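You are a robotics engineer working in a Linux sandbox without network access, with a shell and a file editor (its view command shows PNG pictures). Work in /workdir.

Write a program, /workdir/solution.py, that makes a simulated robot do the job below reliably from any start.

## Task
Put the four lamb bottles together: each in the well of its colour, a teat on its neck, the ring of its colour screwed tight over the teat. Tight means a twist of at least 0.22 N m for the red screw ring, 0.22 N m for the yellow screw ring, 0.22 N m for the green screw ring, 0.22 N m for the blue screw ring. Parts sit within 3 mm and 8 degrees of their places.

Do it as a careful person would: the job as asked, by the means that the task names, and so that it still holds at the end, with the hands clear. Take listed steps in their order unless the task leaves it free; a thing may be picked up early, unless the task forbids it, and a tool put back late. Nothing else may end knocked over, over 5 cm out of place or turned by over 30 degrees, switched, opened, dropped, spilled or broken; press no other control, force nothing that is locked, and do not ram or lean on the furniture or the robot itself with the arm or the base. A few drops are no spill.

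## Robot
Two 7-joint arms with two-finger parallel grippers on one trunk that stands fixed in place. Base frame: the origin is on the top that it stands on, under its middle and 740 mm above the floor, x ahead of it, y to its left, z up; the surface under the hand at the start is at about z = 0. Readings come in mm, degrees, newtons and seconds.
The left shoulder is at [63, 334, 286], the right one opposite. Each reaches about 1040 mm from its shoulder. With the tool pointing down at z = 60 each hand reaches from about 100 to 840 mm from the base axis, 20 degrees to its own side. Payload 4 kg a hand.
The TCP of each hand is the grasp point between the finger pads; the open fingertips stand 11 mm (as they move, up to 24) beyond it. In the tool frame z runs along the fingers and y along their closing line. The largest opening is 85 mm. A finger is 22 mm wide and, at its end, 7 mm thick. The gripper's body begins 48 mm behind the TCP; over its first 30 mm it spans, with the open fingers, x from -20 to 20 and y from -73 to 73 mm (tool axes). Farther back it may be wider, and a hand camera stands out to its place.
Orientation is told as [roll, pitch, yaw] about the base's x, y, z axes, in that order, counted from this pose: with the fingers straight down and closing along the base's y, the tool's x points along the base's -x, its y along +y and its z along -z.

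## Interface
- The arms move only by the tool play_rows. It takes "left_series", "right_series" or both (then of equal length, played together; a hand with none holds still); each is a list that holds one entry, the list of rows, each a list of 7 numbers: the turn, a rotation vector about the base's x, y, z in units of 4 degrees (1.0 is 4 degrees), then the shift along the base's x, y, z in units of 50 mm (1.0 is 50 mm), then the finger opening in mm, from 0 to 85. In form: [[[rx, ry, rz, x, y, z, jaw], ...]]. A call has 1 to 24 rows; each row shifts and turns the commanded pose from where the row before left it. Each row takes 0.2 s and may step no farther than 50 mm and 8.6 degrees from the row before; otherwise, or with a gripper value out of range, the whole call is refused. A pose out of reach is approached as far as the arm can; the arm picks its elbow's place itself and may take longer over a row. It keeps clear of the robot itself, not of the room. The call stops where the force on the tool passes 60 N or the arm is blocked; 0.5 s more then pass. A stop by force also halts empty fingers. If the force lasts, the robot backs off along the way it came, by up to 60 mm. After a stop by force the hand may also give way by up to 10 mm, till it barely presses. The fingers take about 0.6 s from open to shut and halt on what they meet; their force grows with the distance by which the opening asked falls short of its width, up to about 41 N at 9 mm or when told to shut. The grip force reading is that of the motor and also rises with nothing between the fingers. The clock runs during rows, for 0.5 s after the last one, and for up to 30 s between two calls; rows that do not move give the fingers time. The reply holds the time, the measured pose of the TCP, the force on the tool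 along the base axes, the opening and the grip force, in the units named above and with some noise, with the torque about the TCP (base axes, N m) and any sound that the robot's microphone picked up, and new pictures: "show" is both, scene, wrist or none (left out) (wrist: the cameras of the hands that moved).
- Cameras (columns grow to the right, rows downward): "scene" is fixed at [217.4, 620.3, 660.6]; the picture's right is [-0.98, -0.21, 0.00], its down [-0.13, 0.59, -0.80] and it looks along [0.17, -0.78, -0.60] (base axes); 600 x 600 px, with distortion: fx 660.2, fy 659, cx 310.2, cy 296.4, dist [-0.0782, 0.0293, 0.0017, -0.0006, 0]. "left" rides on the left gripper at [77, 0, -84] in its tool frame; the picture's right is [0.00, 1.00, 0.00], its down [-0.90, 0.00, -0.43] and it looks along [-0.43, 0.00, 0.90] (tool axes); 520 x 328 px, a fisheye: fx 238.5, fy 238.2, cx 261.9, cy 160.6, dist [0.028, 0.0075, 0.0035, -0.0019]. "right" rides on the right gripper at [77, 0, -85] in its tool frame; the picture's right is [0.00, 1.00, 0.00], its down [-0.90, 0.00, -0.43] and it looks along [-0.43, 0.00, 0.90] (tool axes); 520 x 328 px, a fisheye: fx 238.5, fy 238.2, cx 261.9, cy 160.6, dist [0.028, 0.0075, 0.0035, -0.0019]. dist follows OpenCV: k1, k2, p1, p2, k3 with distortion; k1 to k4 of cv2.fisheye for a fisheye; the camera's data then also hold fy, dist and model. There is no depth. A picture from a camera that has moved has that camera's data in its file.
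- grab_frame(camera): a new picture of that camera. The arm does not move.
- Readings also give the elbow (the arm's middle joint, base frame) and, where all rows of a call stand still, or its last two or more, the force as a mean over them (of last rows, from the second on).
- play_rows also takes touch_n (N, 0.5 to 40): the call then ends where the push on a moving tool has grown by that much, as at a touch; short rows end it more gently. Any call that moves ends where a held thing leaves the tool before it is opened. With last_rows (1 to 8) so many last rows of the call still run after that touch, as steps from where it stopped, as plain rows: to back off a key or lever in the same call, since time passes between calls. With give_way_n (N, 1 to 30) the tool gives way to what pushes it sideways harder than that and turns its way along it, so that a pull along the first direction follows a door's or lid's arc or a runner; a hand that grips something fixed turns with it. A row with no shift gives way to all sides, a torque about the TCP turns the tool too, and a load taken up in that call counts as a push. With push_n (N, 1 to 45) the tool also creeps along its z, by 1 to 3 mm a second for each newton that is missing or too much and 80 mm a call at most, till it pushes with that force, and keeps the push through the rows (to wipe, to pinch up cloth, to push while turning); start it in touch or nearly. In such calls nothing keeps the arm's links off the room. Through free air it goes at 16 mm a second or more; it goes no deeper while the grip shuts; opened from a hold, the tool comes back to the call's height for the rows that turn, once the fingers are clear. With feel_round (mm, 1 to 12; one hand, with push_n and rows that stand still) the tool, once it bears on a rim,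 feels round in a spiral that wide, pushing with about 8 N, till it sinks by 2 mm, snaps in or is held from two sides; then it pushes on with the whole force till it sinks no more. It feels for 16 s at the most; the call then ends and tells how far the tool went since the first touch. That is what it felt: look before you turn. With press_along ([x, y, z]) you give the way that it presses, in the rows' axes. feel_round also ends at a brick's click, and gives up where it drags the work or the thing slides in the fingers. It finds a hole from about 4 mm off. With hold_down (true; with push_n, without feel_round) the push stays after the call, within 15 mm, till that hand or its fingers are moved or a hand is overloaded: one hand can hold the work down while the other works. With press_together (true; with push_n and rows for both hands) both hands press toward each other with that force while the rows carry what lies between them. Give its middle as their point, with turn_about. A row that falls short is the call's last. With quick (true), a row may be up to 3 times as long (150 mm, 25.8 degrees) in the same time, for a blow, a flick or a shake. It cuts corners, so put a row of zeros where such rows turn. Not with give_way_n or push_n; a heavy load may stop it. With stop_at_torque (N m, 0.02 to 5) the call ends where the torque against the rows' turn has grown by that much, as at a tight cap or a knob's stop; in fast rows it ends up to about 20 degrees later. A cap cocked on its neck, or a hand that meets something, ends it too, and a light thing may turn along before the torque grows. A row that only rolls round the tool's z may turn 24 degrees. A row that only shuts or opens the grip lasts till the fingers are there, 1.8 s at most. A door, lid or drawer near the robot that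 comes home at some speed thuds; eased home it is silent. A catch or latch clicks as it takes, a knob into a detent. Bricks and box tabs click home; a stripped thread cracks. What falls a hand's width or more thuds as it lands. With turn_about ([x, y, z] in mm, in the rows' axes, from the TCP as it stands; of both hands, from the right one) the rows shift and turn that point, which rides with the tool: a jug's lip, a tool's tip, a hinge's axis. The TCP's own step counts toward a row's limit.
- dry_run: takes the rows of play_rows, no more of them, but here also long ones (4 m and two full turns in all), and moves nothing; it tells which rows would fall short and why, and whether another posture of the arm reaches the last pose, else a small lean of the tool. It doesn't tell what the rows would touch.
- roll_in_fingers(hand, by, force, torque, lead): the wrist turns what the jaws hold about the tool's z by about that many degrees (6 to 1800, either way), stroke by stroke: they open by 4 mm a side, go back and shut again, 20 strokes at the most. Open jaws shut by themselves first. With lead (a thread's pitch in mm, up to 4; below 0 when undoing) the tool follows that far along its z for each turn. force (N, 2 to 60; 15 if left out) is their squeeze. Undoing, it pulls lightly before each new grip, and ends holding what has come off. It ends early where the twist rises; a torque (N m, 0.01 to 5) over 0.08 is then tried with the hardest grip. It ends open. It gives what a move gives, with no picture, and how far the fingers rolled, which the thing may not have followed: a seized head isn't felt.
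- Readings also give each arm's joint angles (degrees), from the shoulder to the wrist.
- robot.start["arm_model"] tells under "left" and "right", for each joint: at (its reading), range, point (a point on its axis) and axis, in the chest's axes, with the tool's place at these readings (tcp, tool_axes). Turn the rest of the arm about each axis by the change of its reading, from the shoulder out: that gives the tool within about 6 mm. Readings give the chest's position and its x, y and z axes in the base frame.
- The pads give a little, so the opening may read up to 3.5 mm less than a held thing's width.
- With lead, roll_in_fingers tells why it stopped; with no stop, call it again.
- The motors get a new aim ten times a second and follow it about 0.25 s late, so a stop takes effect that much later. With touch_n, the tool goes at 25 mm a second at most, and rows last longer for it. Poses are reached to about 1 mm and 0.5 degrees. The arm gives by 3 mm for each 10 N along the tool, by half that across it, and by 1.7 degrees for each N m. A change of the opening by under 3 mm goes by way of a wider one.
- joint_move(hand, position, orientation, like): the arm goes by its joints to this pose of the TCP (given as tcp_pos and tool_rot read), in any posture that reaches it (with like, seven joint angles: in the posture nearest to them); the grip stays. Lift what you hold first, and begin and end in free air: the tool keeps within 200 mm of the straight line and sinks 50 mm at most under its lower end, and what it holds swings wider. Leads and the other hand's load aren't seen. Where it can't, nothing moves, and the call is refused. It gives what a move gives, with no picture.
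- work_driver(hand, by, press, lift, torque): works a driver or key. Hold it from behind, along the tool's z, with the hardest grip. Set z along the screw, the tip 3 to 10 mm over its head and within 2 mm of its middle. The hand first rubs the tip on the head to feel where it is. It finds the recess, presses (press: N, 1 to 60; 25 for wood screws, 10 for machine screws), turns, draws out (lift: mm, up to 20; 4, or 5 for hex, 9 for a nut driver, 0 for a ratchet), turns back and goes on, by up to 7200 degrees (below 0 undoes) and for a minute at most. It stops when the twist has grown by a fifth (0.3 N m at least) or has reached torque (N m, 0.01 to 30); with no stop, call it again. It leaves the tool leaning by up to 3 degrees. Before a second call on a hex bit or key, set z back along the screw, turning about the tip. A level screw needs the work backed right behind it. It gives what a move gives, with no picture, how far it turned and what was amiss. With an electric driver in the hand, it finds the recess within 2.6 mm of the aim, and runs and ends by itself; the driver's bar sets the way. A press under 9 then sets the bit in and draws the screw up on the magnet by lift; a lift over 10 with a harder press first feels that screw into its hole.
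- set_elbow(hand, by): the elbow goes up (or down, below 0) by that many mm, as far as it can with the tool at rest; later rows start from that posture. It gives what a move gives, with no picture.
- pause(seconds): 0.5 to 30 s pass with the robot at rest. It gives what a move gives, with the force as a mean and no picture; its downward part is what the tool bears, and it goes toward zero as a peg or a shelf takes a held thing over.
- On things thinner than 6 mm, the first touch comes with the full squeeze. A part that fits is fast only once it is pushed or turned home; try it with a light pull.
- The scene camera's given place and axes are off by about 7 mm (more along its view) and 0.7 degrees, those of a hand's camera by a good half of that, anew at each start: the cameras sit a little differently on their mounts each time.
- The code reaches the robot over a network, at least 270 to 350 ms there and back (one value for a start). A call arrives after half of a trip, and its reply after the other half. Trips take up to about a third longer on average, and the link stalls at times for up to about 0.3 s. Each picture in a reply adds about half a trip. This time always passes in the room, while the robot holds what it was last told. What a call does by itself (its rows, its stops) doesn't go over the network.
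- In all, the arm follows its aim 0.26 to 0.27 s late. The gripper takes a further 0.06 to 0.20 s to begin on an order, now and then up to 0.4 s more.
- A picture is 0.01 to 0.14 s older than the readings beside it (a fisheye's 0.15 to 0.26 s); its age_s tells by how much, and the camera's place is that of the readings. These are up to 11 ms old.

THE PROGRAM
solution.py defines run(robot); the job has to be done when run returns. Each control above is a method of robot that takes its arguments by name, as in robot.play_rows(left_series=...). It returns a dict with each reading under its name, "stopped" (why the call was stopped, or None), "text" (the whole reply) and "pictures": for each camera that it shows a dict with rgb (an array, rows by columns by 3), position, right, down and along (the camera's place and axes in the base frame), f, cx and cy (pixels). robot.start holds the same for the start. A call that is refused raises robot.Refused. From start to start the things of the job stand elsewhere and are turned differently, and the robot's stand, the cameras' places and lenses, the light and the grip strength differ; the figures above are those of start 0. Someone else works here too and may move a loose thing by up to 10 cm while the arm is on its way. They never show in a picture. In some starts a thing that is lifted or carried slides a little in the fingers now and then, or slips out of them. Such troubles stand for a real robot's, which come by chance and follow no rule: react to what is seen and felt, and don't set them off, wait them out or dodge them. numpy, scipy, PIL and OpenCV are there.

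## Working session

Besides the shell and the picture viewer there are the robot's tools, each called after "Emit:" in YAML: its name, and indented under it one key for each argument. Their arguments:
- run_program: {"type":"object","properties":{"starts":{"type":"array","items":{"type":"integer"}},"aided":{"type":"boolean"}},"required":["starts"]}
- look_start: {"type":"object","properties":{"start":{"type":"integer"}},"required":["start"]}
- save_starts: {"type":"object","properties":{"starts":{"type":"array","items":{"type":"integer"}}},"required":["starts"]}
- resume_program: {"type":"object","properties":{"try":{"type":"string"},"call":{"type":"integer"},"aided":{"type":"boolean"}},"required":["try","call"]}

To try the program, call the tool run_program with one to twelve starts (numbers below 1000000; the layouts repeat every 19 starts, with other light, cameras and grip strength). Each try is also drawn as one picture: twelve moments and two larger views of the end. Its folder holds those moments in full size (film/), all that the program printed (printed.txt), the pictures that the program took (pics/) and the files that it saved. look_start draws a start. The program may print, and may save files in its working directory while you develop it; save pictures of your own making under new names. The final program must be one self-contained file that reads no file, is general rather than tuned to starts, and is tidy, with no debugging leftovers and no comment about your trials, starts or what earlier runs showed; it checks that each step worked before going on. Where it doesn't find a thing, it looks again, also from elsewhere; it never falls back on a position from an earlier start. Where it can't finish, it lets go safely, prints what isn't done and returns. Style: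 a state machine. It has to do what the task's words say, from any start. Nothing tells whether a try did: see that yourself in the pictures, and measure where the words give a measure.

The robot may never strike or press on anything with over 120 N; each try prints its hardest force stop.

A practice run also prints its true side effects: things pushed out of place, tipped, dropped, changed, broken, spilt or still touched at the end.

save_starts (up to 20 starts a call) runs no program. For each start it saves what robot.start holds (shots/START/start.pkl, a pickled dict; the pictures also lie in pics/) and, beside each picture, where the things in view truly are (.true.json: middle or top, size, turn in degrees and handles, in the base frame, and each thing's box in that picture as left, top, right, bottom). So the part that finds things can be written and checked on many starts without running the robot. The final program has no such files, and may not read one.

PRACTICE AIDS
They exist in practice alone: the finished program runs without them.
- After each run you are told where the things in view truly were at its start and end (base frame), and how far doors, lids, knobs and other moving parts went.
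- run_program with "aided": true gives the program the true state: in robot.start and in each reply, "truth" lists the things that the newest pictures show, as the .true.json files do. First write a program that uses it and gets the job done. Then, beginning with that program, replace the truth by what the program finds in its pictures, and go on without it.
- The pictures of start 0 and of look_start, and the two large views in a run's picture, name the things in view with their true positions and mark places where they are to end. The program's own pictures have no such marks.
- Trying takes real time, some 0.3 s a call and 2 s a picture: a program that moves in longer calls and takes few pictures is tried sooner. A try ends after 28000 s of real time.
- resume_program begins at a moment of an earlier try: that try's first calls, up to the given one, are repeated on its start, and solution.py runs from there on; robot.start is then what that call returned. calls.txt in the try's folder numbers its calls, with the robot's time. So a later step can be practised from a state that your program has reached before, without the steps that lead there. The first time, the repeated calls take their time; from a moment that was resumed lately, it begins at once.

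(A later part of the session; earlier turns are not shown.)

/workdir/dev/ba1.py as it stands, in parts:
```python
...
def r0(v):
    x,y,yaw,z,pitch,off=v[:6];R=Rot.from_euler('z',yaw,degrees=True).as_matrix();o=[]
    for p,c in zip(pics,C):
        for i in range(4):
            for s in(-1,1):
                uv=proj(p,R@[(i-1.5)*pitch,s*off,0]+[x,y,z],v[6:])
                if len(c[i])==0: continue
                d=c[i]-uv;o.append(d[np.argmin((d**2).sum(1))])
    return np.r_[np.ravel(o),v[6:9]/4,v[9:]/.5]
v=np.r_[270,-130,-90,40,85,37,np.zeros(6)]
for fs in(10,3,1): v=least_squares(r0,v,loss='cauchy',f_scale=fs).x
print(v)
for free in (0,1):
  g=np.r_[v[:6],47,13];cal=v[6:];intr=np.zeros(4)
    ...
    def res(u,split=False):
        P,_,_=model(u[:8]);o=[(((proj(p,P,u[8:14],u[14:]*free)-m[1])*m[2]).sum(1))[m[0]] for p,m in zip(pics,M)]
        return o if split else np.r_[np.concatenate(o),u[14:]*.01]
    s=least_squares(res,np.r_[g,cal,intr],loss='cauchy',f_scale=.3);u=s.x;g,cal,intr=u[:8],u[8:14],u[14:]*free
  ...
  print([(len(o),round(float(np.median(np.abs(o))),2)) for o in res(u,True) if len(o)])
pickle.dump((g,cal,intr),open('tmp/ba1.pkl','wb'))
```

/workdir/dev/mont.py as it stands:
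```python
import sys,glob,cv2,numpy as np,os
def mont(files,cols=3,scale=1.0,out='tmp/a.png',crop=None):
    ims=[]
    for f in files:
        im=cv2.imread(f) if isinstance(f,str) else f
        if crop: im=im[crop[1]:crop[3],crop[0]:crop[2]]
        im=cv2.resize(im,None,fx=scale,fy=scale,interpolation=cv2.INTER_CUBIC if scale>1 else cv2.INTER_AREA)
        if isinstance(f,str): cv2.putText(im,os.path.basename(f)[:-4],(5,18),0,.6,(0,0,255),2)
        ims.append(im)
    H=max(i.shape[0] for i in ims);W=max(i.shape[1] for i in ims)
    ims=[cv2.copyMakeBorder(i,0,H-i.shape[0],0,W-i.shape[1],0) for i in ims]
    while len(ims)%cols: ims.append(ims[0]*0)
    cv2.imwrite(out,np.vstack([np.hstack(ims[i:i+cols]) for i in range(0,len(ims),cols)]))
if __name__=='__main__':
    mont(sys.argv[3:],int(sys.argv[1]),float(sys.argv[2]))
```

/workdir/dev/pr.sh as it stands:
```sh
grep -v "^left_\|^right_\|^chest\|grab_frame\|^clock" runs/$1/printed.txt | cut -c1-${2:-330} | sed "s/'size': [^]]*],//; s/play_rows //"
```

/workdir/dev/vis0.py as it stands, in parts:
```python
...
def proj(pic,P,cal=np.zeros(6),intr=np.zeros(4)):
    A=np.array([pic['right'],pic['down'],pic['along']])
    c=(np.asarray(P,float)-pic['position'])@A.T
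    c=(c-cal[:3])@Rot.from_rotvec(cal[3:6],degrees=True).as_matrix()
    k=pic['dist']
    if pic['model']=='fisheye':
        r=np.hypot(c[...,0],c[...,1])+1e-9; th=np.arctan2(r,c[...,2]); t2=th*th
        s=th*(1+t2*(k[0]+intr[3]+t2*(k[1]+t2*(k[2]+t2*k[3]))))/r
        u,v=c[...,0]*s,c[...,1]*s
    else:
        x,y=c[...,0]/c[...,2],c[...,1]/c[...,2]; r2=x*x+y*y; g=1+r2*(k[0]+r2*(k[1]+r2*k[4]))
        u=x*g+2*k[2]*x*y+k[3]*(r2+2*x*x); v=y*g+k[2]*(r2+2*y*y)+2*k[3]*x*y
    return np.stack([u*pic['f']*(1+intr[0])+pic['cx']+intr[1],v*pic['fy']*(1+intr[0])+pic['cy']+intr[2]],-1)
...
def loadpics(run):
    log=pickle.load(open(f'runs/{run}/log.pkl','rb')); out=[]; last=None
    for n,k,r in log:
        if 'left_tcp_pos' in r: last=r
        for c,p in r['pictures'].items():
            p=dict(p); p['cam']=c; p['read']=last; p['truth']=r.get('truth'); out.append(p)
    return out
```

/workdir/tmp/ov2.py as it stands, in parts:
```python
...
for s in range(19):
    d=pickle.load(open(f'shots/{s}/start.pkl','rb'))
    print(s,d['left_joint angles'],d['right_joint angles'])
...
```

Emit:
resume_program:
  try: "005_start4"
  call: 95
  aided: true

```text
start 4: the program ran to its end; ended at 312 s after 36 calls; force stops 0; side effects: none; picture: runs/006_start4/film.png
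truly, at the start (base frame, mm): red bottle middle [139.0, 73.0, 64.0], turned -101.0 degrees; rubber teat middle [410.0, -141.0, 27.0], turned 150.0 degrees; yellow bottle middle [327.0, 210.0, 64.0], turned -136.0 degrees; rubber teat middle [291.0, -332.0, 27.0], turned -73.0 degrees; green bottle middle [519.0, 217.0, 64.0], turned 94.0 degrees; rubber teat middle [107.0, -37.0, 27.0], turned -158.0 degrees; blue bottle middle [439.0, 58.0, 64.0], turned 131.0 degrees; rubber teat middle [126.0, -426.0, 27.0], turned -76.0 degrees; red screw ring middle [255.0, -506.0, 9.0], turned 80.0 degrees; yellow screw ring middle [355.0, -45.0, 9.0], turned -99.0 degrees; green screw ring middle [381.0, -362.0, 9.0], turned -159.0 degrees; blue screw ring middle [410.0, -279.0, 9.0], turned -156.0 degrees; bottle leaflet middle [579.0, -208.0, 133.0], turned -88.0 degrees; scrap tray middle [370.0, 410.0, 15.0], turned -90.0 degrees
truly, at the end (base frame, mm): red bottle middle [139.0, 73.0, 64.0], turned -101.0 degrees; rubber teat middle [264.0, -61.0, 159.0], turned 144.0 degrees; yellow bottle middle [265.0, -61.0, 74.0], turned 176.0 degrees; rubber teat middle [291.0, -332.0, 27.0], turned -73.0 degrees; green bottle middle [519.0, 217.0, 64.0], turned 94.0 degrees; rubber teat middle [107.0, -37.0, 27.0], turned -158.0 degrees; blue bottle middle [439.0, 58.0, 64.0], turned 131.0 degrees; rubber teat middle [126.0, -426.0, 27.0], turned -76.0 degrees; red screw ring middle [255.0, -506.0, 9.0], turned 80.0 degrees; yellow screw ring middle [265.0, -61.0, 134.0], turned -39.0 degrees; green screw ring middle [381.0, -362.0, 9.0], turned -159.0 degrees; blue screw ring middle [410.0, -279.0, 9.0], turned -156.0 degrees; bottle leaflet middle [579.0, -208.0, 133.0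], turned -88.0 degrees
 41.0, 17.0], 'yaw': -38.0, 'tilt': 0, 'foot_top_z': [126.0, 143.0]}
24 play_rows left t 292.9 rt 2.3 [265.1, -60.9, 151.8] [-0.1, 0.3, 78.5] F [-0.3, -0.5, 0.1] M [-0.03, -0.01, 0.25] o 40.8 22.0 q [44, 30, -26, 101, 16, 52, 24]  
25 grab_frame rt 1.3 
    TRUTH {'name': 'yellow screw ring', 'centre': [265.0, -61.0, 134.0], 'size': [41.0, 41.0, 17.0], 'yaw': -38.0, 'tilt': 0, 'foot_top_z': [126.0, 143.0]}
    TRUTH {'name': 'yellow bottle', 'centre': [265.0, -61.0, 74.0], 'size': [52.0, 52.0, 128.0], 'yaw': 176.0, 'tilt': 0, 'foot_top_z': [10.0, 138.0]}
26 play_rows left t 295.1 rt 2.3 [265.2, -60.8, 152.0] [-0.2, 0.0, 68.2] F [0.6, -1.1, 2.5] M [-0.03, 0.12, 0.11] o 40.1 21.8 q [43, 31, -29, 100, 18, 53, 33]  
27 play_rows left t 296.9 rt 2.2 [265.2, -60.9, 152.0] [-0.2, 0.0, 58.8] F [1.1, 0.3, 0.7] M [-0.02, -0.03, 0.31] o 40.5 22.0 q [41, 32, -31, 100, 20, 54, 41]  
28 play_rows left t 298.8 rt 2.0 [265.1, -60.8, 152.2] [-0.3, 0.1, 48.6] F [-1.1, -1.9, 0.8] M [-0.07, -0.01, 0.14] o 40.6 21.9 q [39, 32, -34, 100, 22, 54, 49]  
29 play_rows left t 300.6 rt 1.9 [265.5, -60.5, 152.3] [-0.2, -0.1, 38.0] F [1.5, 1.4, 3.1] M [0.08, 0.03, 0.09] o 40.1 22.0 q [38, 33, -37, 100, 24, 55, 58]  
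30 play_rows left t 302.4 rt 2.4 [265.3, -60.6, 152.2] [-0.2, -0.1, 28.7] F [-0.2, 0.4, -0.4] M [0.02, 0.02, 0.37] o 40.3 21.9 q [36, 34, -39, 100, 26, 55, 66]  
31 play_rows left t 304.2 rt 2.5 [265.0, -60.6, 152.3] [-0.4, -0.1, 18.8] F [0.4, -3.3, 0.1] M [-0.1, -0.03, 0.15] o 40.7 22.1 q [34, 34, -42, 100, 27, 56, 74]  
32 play_rows left t 306.0 rt 2.6 [265.0, -60.5, 152.3] [-0.3, 0.0, 8.3] F [0.1, -1.1, 2.4] M [-0.04, 0.0, 0.04] o 40.1 22.1 q [33, 36, -45, 100, 29, 57, 83]  
33 play_rows left t 307.8 rt 2.9 [265.0, -60.6, 152.2] [-0.4, 0.0, -1.3] F [0.8, -2.0, 0.2] M [-0.05, -0.04, 0.36] o 40.5 21.5 q [31, 36, -48, 100, 31, 57, 91]  
34 grab_frame rt 1.2 
    TRUTH {'name': 'yellow screw ring', 'centre': [265.0, -61.0, 135.0], 'size': [41.0, 41.0, 17.0], 'yaw': -39.0, 'tilt': 0, 'foot_top_z': [126.0, 143.0]}
    TRUTH {'name': 'yellow bottle', 'centre': [265.0, -61.0, 74.0], 'size': [52.0, 52.0, 128.0], 'yaw': 176.0, 'tilt': 0, 'foot_top_z': [10.0, 138.0]}
35 play_rows left t 310.1 rt 2.0 [265.0, -60.6, 152.2] [-0.4, 0.0, -1.9] F [-0.6, 0.1, -0.4] M [0.03, -0.01, 0.03] o 60.3 0.0 q [31, 36, -48, 100, 31, 57, 91]  
36 play_rows left t 311.5 rt 0.9 [265.2, -60.0, 221.6] [-0.5, -0.1, -1.8] F [0.8, 0.4, 0.2] M [-0.01, 0.05, 0.01] o 59.7 0.0 q [29, 31, -52, 94, 26, 67, 96]
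```

```bash
cd /workdir; sh dev/pr.sh 006_start4 420| sed 's/ q \[[^]]*\]//' | head -27; python3 dev/mont.py 3 1.25 runs/005_start4/pics/{100_left,104_right,108_left,112_left,113_right,119_left,124_right,128_right,133_right}.png
```

```text
1 roll_in_fingers left t 258.3 rt 39.1 [266.3, -60.3, 156.5] [0.6, 0.0, 60.8] F [0.0, -0.5, -0.2] M [-0.01, -0.01, 0.02] o 60.4 0.0 the twist at the wrist rose to the torque asked for fingers rolled: 389.0 | strokes: 5 | stopped: the twist at the wrist rose to the torque asked for
    TRUTH {'name': 'yellow screw ring', 'centre': [265.0, -61.0, 134.0],  'yaw': -31.0, 'tilt': 0, 'foot_top_z': [126.0, 143.0]}
    TRUTH {'name': 'rubber teat', 'centre': [265.0, -61.0, 159.0],  'yaw': 149.0, 'tilt': 0, 'foot_top_z': [132.0, 186.0]}
    TRUTH {'name': 'yellow bottle', 'centre': [265.0, -61.0, 74.0],  'yaw': -180.0, 'tilt': 0, 'foot_top_z': [10.0, 138.0]}
3 left t 261.5 rt 1.3 [264.7, -60.8, 151.5] [0.2, 0.0, -0.3] F [0.6, -0.6, 0.4] M [0.0, -0.02, -0.02] o 50.6 0.0  
4 left t 265.9 rt 1.9 [265.5, -60.4, 151.8] [0.1, 0.1, 120.0] F [0.1, 0.1, -0.3] M [-0.05, 0.0, 0.02] o 50.6 0.1  
5 left t 267.9 rt 1.6 [265.6, -60.4, 151.8] [0.0, 0.1, 120.0] F [1.1, -0.3, 0.0] M [0.01, -0.03, 0.01] o 40.6 21.7  
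6 left t 269.5 rt 1.7 [265.4, -60.5, 151.9] [0.0, 0.0, 117.1] F [-1.2, -0.8, 0.2] M [-0.01, 0.01, 0.0] o 40.6 21.9  
    TRUTH {'name': 'yellow screw ring', 'centre': [266.0, -61.0, 134.0],  'yaw': -34.0, 'tilt': 0, 'foot_top_z': [126.0, 143.0]}
8 left t 271.6 rt 1.8 [265.1, -60.7, 151.9] [0.0, 0.1, 114.7] F [-0.8, -0.9, -0.3] M [-0.03, -0.05, 0.27] o 40.6 21.7  
9 left t 273.2 rt 1.8 [265.0, -60.6, 151.8] [0.0, 0.1, 111.5] F [-0.3, -0.4, 0.4] M [-0.02, 0.0, 0.27] o 40.6 22.1  
10 left t 274.8 rt 2.2 [265.0, -60.7, 151.8] [0.0, 0.1, 108.3] F [-0.1, -0.3, 0.9] M [0.0, 0.0, 0.2] o 40.6 21.7  
    TRUTH {'name': 'yellow screw ring', 'centre': [265.0, -61.0, 134.0],  'yaw': -36.0, 'tilt': 0, 'foot_top_z': [126.0, 143.0]}
12 left t 276.8 rt 1.9 [265.0, -60.7, 151.9] [-0.1, 0.1, 105.2] F [-0.1, -1.0, 0.7] M [0.02, -0.02, 0.17] o 40.3 21.9  
13 left t 278.5 rt 1.8 [265.0, -60.7, 151.9] [-0.1, 0.1, 102.1] F [-1.0, -0.7, -0.1] M [-0.02, -0.01, 0.07] o 40.1 22.3  
14 left t 280.1 rt 2.0 [265.1, -60.7, 151.9] [-0.1, 0.2, 99.7] F [-0.2, 0.6, -0.3] M [0.01, -0.03, 0.31] o 39.7 21.8  
    TRUTH {'name': 'yellow screw ring', 'centre': [265.0, -61.0, 134.0],  'yaw': -36.0, 'tilt': 0, 'foot_top_z': [126.0, 143.0]}
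16 left t 282.1 rt 2.1 [265.1, -60.7, 151.9] [-0.1, 0.2, 97.0] F [0.3, 0.2, 0.8] M [-0.03, -0.01, 0.45] o 39.7 22.1  
17 left t 283.7 rt 1.8 [265.1, -60.8, 151.9] [-0.1, 0.2, 93.8] F [-0.1, -1.0, 0.0] M [-0.04, -0.03, 0.36] o 39.8 21.4  
18 left t 285.4 rt 2.0 [265.1, -60.7, 151.9] [-0.1, 0.2, 90.8] F [-0.6, 0.5, -0.2] M [-0.01, 0.01, 0.38] o 40.5 22.0  
    TRUTH {'name': 'yellow screw ring', 'centre': [265.0, -61.0, 134.0],  'yaw': -38.0, 'tilt': 0, 'foot_top_z': [126.0, 143.0]}
20 left t 287.4 rt 1.9 [265.1, -60.8, 151.9] [-0.1, 0.2, 87.8] F [-0.7, -0.6, -0.2] M [-0.02, -0.02, 0.34] o 40.8 21.5  
21 left t 289.0 rt 1.8 [265.1, -60.8, 151.8] [-0.1, 0.3, 84.7] F [-0.2, 0.3, -0.4] M [0.0, -0.01, 0.31] o 40.8 21.1  
22 left t 290.6 rt 2.3 [265.2, -60.7, 151.8] [-0.1, 0.3, 81.6] F [-1.3, 0.2, 0.4] M [-0.01, 0.0, 0.26] o 40.8 22.4  
    TRUTH {'name': 'yellow screw ring', 'centre': [265.0, -61.0, 134.0],  'yaw': -38.0, 'tilt': 0, 'foot_top_z': [126.0, 143.0]}
24 left t 292.9 rt 2.3 [265.1, -60.9, 151.8] [-0.1, 0.3, 78.5] F [-0.3, -0.5, 0.1] M [-0.03, -0.01, 0.25] o 40.8 22.0  
    TRUTH {'name': 'yellow screw ring', 'centre': [265.0, -61.0, 134.0],  'yaw': -38.0, 'tilt': 0, 'foot_top_z': [126.0, 143.0]}
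```

View /workdir/tmp/a.png

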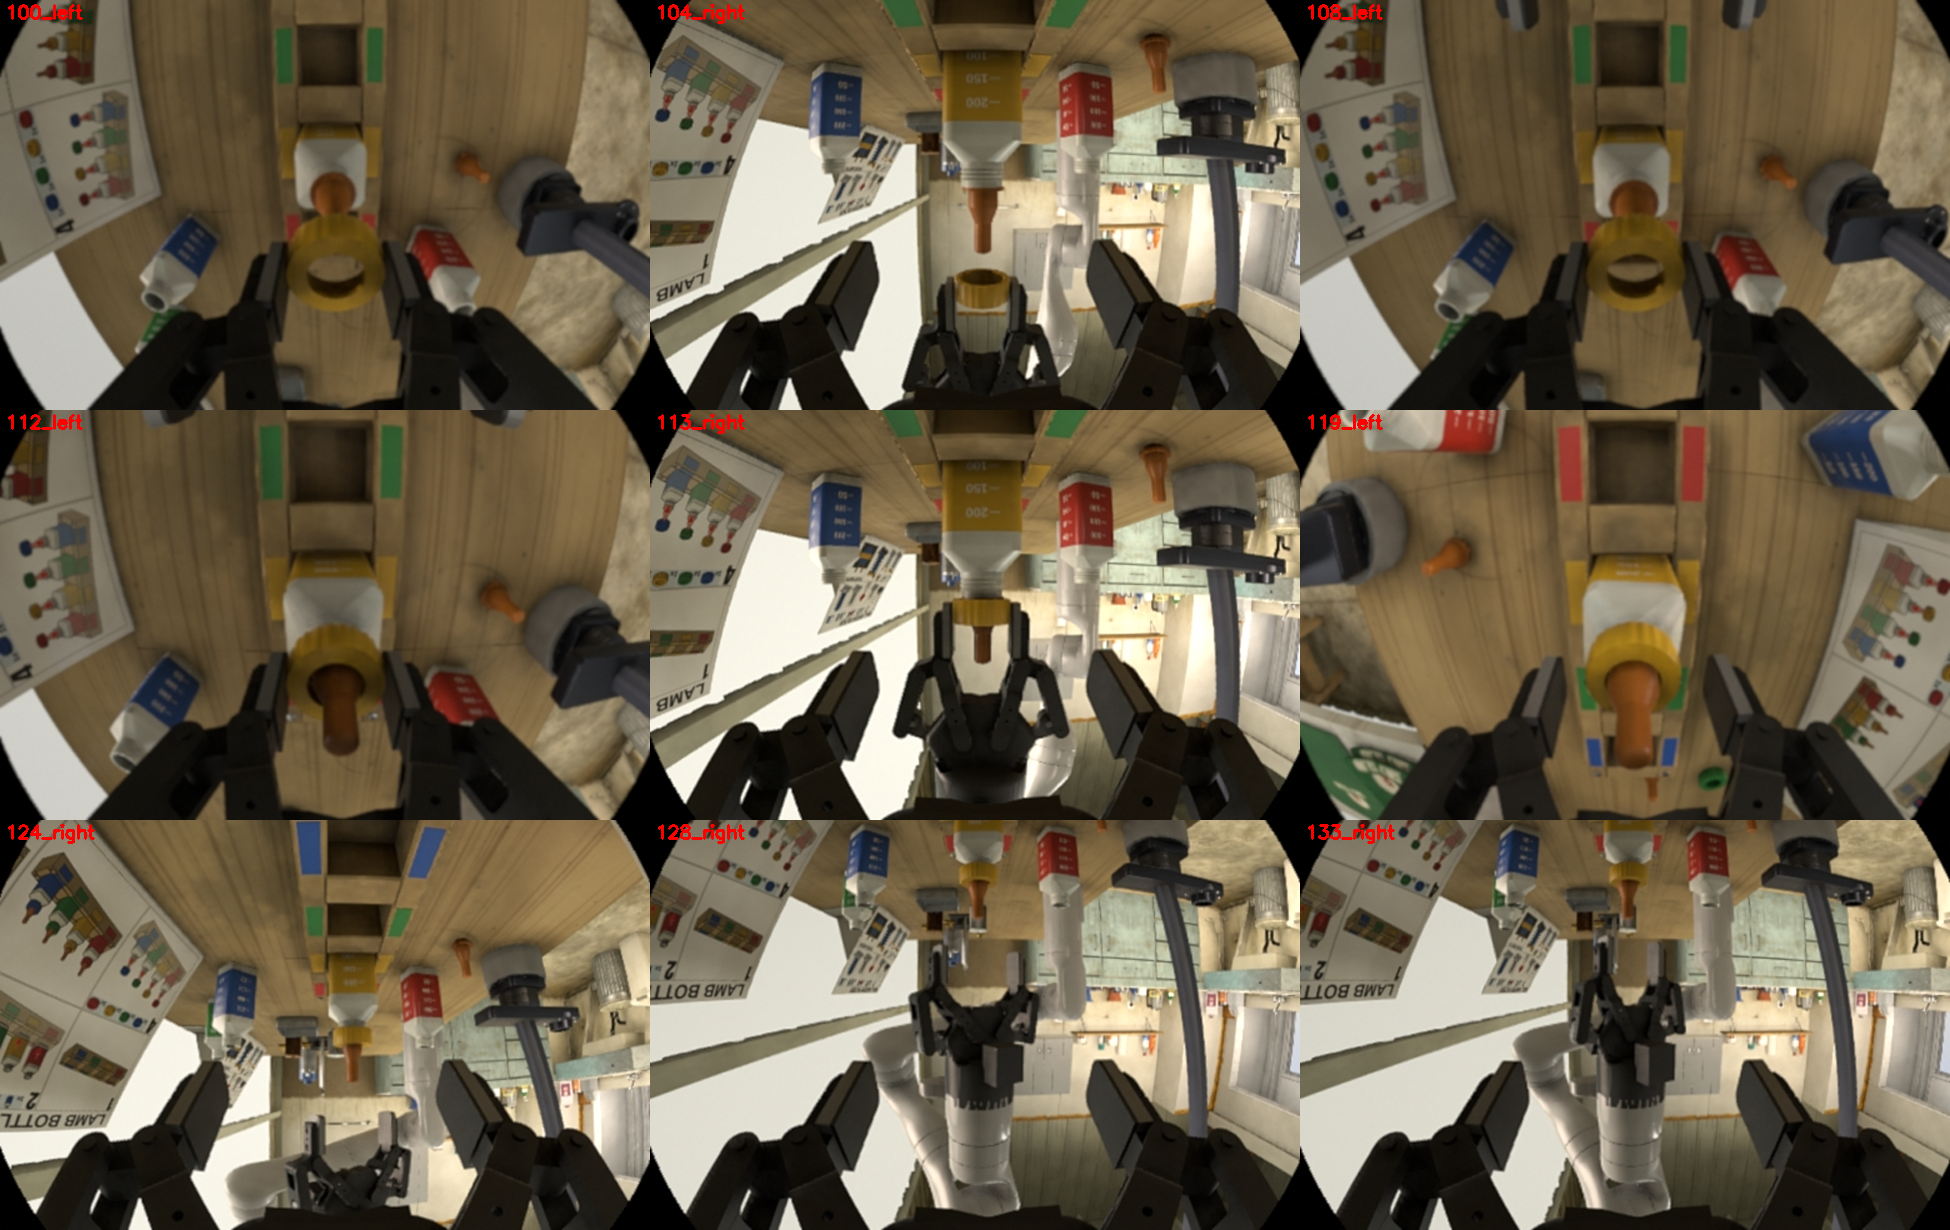

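```bash
cd /workdir
python3 -c "import matplotlib; print(matplotlib.__version__)"; python3 -c "import torch" ; python3 -c "import sklearn"; python3 -c "import mujoco"
cat > dev/c1.py <<'E'
from vis0 import *
import json
tiles=[]
for s in range(19):
    d=pickle.load(open(f'shots/{s}/start.pkl','rb'))
    for c in ['scene','left','right']:
        im=cv2.GaussianBlur(d['pictures'][c]['rgb'].astype(np.float32),(0,0),.7)
        hsv=cv2.cvtColor(im/255,cv2.COLOR_RGB2HSV)
        w=(hsv[...,0]>20)&(hsv[...,0]<50)&(hsv[...,1]>.33)&(hsv[...,1]<.7)&(hsv[...,2]>.25)
        m=np.median(im[w],0); h=np.median(hsv[w],0)
        print(s,c,m.round(),h.round(2),end=' | ' if c!='right' else '\n')
        if s<10:
            k=hsv[...,2]>.2
            H=np.histogram2d(hsv[...,1][k],(hsv[...,0][k]+30)%360,bins=[100,110],range=[[0,1],[0,110]])[0]
            t=cv2.applyColorMap((np.log1p(H)/np.log(300)*255).clip(0,255).astype(np.uint8),cv2.COLORMAP_INFERNO)
            t=cv2.resize(t,None,fx=3,fy=3,interpolation=0); cv2.putText(t,f'{s}{c}',(5,20),0,.6,(255,255,255),1)
            for a in (30,60,90): t[:,a*3]=80
            for a in (25,50,75): t[a*3]=80
            tiles.append(t)
cv2.imwrite('tmp/a.png',np.vstack([np.hstack(tiles[i:i+6]) for i in range(0,30,6)]))
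E
python3 dev/c1.py
```

```text
0 scene [114.  96.  61.] [40.19  0.46  0.45] | 0 left [120. 103.  69.] [40.33  0.43  0.47] | 0 right [109.  91.  58.] [38.85  0.46  0.43]
1 scene [104.  83.  54.] [34.6   0.49  0.41] | 1 left [114.  91.  59.] [35.    0.48  0.45] | 1 right [106.  86.  55.] [36.73  0.48  0.42]
2 scene [106.  86.  57.] [35.37  0.46  0.42] | 2 left [107.  87.  58.] [35.77  0.46  0.42] | 2 right [126. 105.  70.] [37.49  0.44  0.49]
3 scene [96. 80. 57.] [35.09  0.41  0.38] | 3 left [117.  98.  70.] [35.98  0.4   0.46] | 3 right [131. 112.  80.] [37.82  0.39  0.51]
4 scene [127. 101.  64.] [35.13  0.51  0.5 ] | 4 left [101.  83.  53.] [37.58  0.48  0.4 ] | 4 right [135. 110.  68.] [38.5   0.49  0.53]
5 scene [142. 120.  81.] [39.19  0.42  0.56] | 5 left [137. 116.  77.] [38.93  0.43  0.54] | 5 right [126. 108.  74.] [39.42  0.41  0.5 ]
6 scene [135. 111.  75.] [36.28  0.44  0.53] | 6 left [124. 109.  74.] [42.65  0.4   0.49] | 6 right [103.  87.  56.] [39.11  0.45  0.41]
7 scene [123. 101.  67.] [36.88  0.45  0.48] | 7 left [136. 108.  70.] [34.06  0.48  0.53] | 7 right [144. 114.  73.] [35.01  0.48  0.56]
8 scene [113.  97.  64.] [39.54  0.47  0.44] | 8 left [171. 143.  91.] [38.96  0.47  0.67] | 8 right [144. 118.  73.] [38.06  0.49  0.56]
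9 scene [111.  90.  57.] [36.58  0.49  0.43] | 9 left [120.  98.  62.] [37.42  0.48  0.47] | 9 right [98. 79. 50.] [37.18  0.49  0.38]
10 scene [106.  90.  59.] [38.97  0.44  0.42] | 10 left [92. 76. 50.] [37.46  0.45  0.36] | 10 right [108.  91.  63.] [38.06  0.41  0.42]
11 scene [115.  94.  60.] [37.62  0.48  0.45] | 11 left [106.  89.  57.] [39.14  0.46  0.41] | 11 right [94. 79. 50.] [39.14  0.47  0.37]
12 scene [103.  88.  59.] [37.85  0.45  0.4 ] | 12 left [124.  99.  63.] [35.5   0.49  0.49] | 12 right [106.  90.  60.] [39.75  0.44  0.41]
13 scene [107.  89.  62.] [36.15  0.42  0.42] | 13 left [103.  84.  58.] [35.54  0.44  0.4 ] | 13 right [130. 105.  70.] [35.16  0.45  0.51]
14 scene [105.  88.  58.] [38.06  0.48  0.41] | 14 left [134. 104.  65.] [33.9   0.53  0.53] | 14 right [103.  79.  48.] [33.27  0.53  0.41]
15 scene [116.  95.  61.] [37.26  0.46  0.45] | 15 left [111.  93.  60.] [38.3   0.46  0.44] | 15 right [118.  95.  59.] [36.74  0.49  0.46]
16 scene [112.  90.  59.] [34.33  0.5   0.44] | 16 left [144. 120.  80.] [37.94  0.44  0.56] | 16 right [108.  91.  61.] [37.87  0.44  0.43]
17 scene [136. 113.  73.] [38.25  0.46  0.53] | 17 left [115.  95.  62.] [37.85  0.45  0.45] | 17 right [110.  96.  62.] [42.58  0.43  0.43]
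18 scene [118. 100.  65.] [39.06  0.45  0.46] | 18 left [113.  94.  61.] [37.96  0.47  0.44] | 18 right [118.  92.  55.] [35.18  0.52  0.46]Traceback (most recent call last):
  File "<string>", line 1, in <module>
    import matplotlib; print(matplotlib.__version__)
    ^^^^^^^^^^^^^^^^^
ModuleNotFoundError: No module named 'matplotlib'
Traceback (most recent call last):
  File "<string>", line 1, in <module>
    import torch
ModuleNotFoundError: No module named 'torch'
Traceback (most recent call last):
  File "<string>", line 1, in <module>
    import sklearn
ModuleNotFoundError: No module named 'sklearn'
```

View /workdir/tmp/a.png

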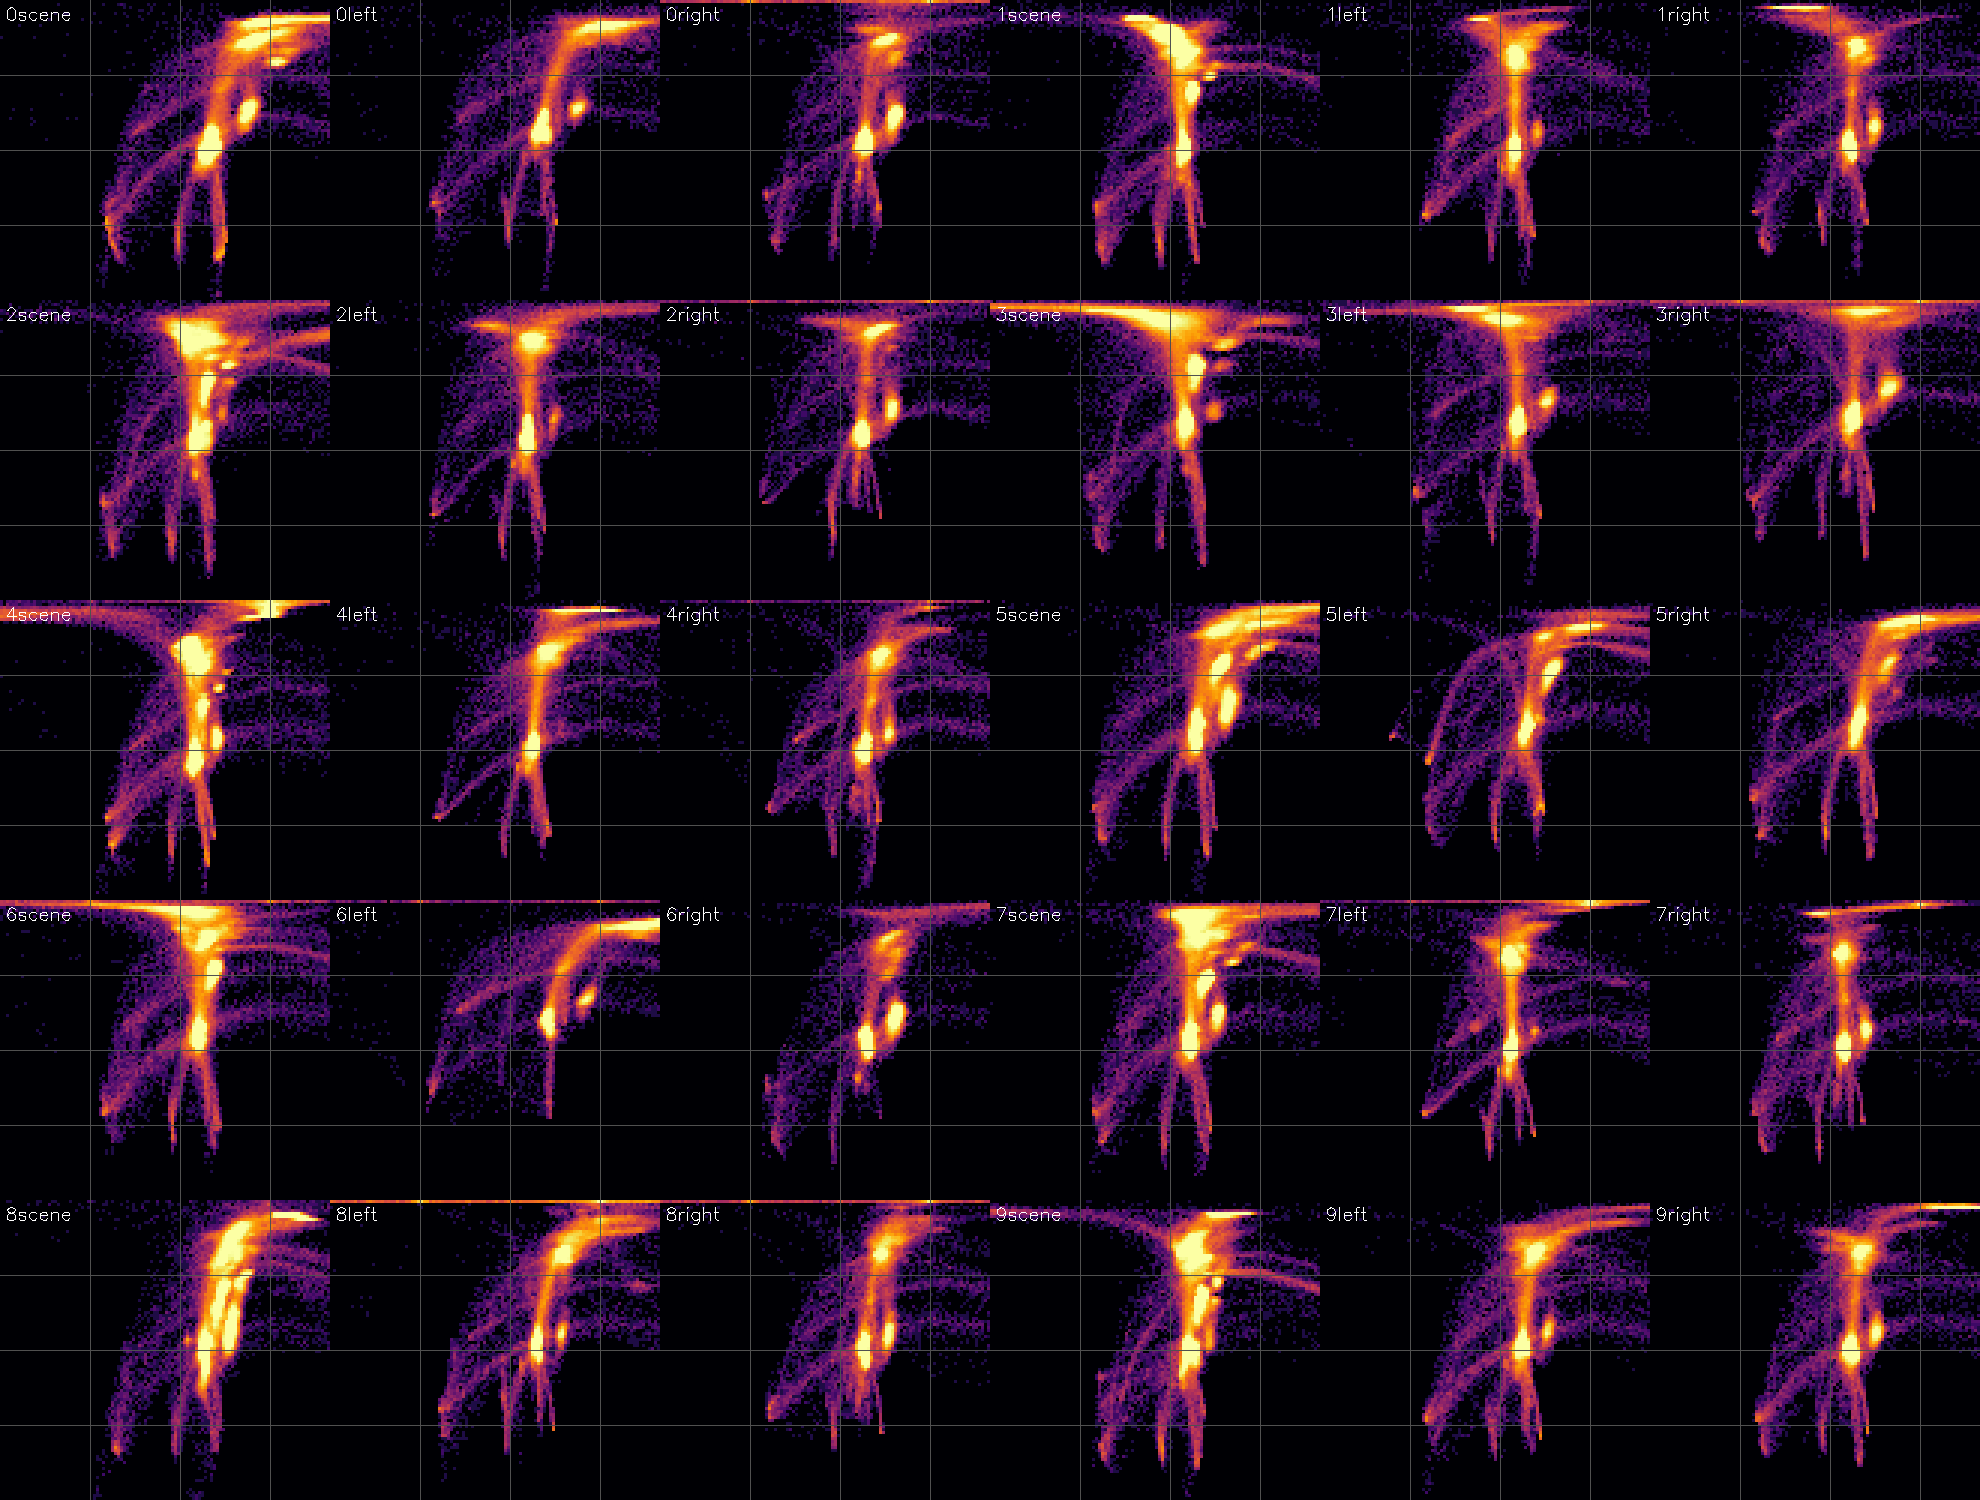

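```bash
cd /workdir; sed -e "s/P,_,_=model(u\[:8\])/P,_,_=model(u[:8])/; s/u\[14:\]\*.01\]/u[14:]*.01,(u[3]-50.2)*300]/; s/for free in (0,1)/v[3]=50.2\nfor free in (0,)/; s/return np.r_\[np.ravel(o),/return np.r_[np.ravel(o),(v[3]-50.2)*3,/; s/-90,40,85/-90,50.2,85/" dev/ba1.py > dev/ba3.py; python3 dev/ba3.py | tail -3
cat > dev/o2.py <<'E'
from vis0 import *
g,cal,intr=pickle.load(open('tmp/ba1.pkl','rb'))
pics=[p for p in loadpics('005_start4') if p['cam']=='right']
def side(p,c,w,z0,z1,s,step=5):
    d=np.r_[c,0]-p['position']; d[2]=0; d/=np.linalg.norm(d); e=np.cross(d,[0,0,1])
    a,b=np.meshgrid(np.arange(-w,w,1/s),np.arange(z1,z0,-1/s))
    P=np.r_[c,0]+a[...,None]*e+b[...,None]*[0,0,1]
    uv=proj(p,P,cal,intr).astype(np.float32)
    im=cv2.remap(p['rgb'],uv[...,0],uv[...,1],cv2.INTER_CUBIC)[...,::-1].copy()
    im=((im/255.)**.7*255).astype(np.uint8)
    for x in np.arange(-w,w,step):
        for z in np.arange(z0,z1,step):
            cv2.circle(im,(int((x+w)*s),int((z1-z)*s)),2 if x==0 else 1,(255,255,0),-1)
            if x==-w and z%(2*step)==0: cv2.putText(im,str(z),(0,int((z1-z)*s)),0,.4,(0,0,255))
    return im
print(len(pics))
from mont import mont
k=len(pics)-9
mont([side(pics[k+1],[265,-60.5],35,90,195,10),side(pics[k+2],[265.3,-60.5],80,130,340,5,10),side(pics[k+8],pics[k+8]['read']['left_tcp_pos'][:2],140,200,600,2.6,20)],3)
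mont([side(pics[k+4],[0,0],160,0,300,3,20),side(pics[k+8],[0,0],300,0,900,1,50)],2,out='tmp/b.png')
E
python3 dev/o2.py
```

```text
[ 264.768 -104.569  -90.042   50.2     88.037   38.186   47.979   14.006] [-1.614  4.961  5.684 -0.195 -0.063  0.211] [0. 0. 0. 0.]
[ 0.012  0.012  0.006  0.     0.01   0.009  0.018  0.017  0.028  0.029  0.02   0.008  0.006  0.005 15.    15.    15.    15.   ]
[(176, 0.33), (176, 0.18), (176, 0.18), (176, 0.16), (138, 0.27), (126, 0.3), (176, 0.21), (125, 0.2), (78, 0.13), (33, 0.23), (36, 0.38), (48, 0.11), (13, 0.28), (152, 0.18), (143, 0.19), (74, 0.3)]
9
```

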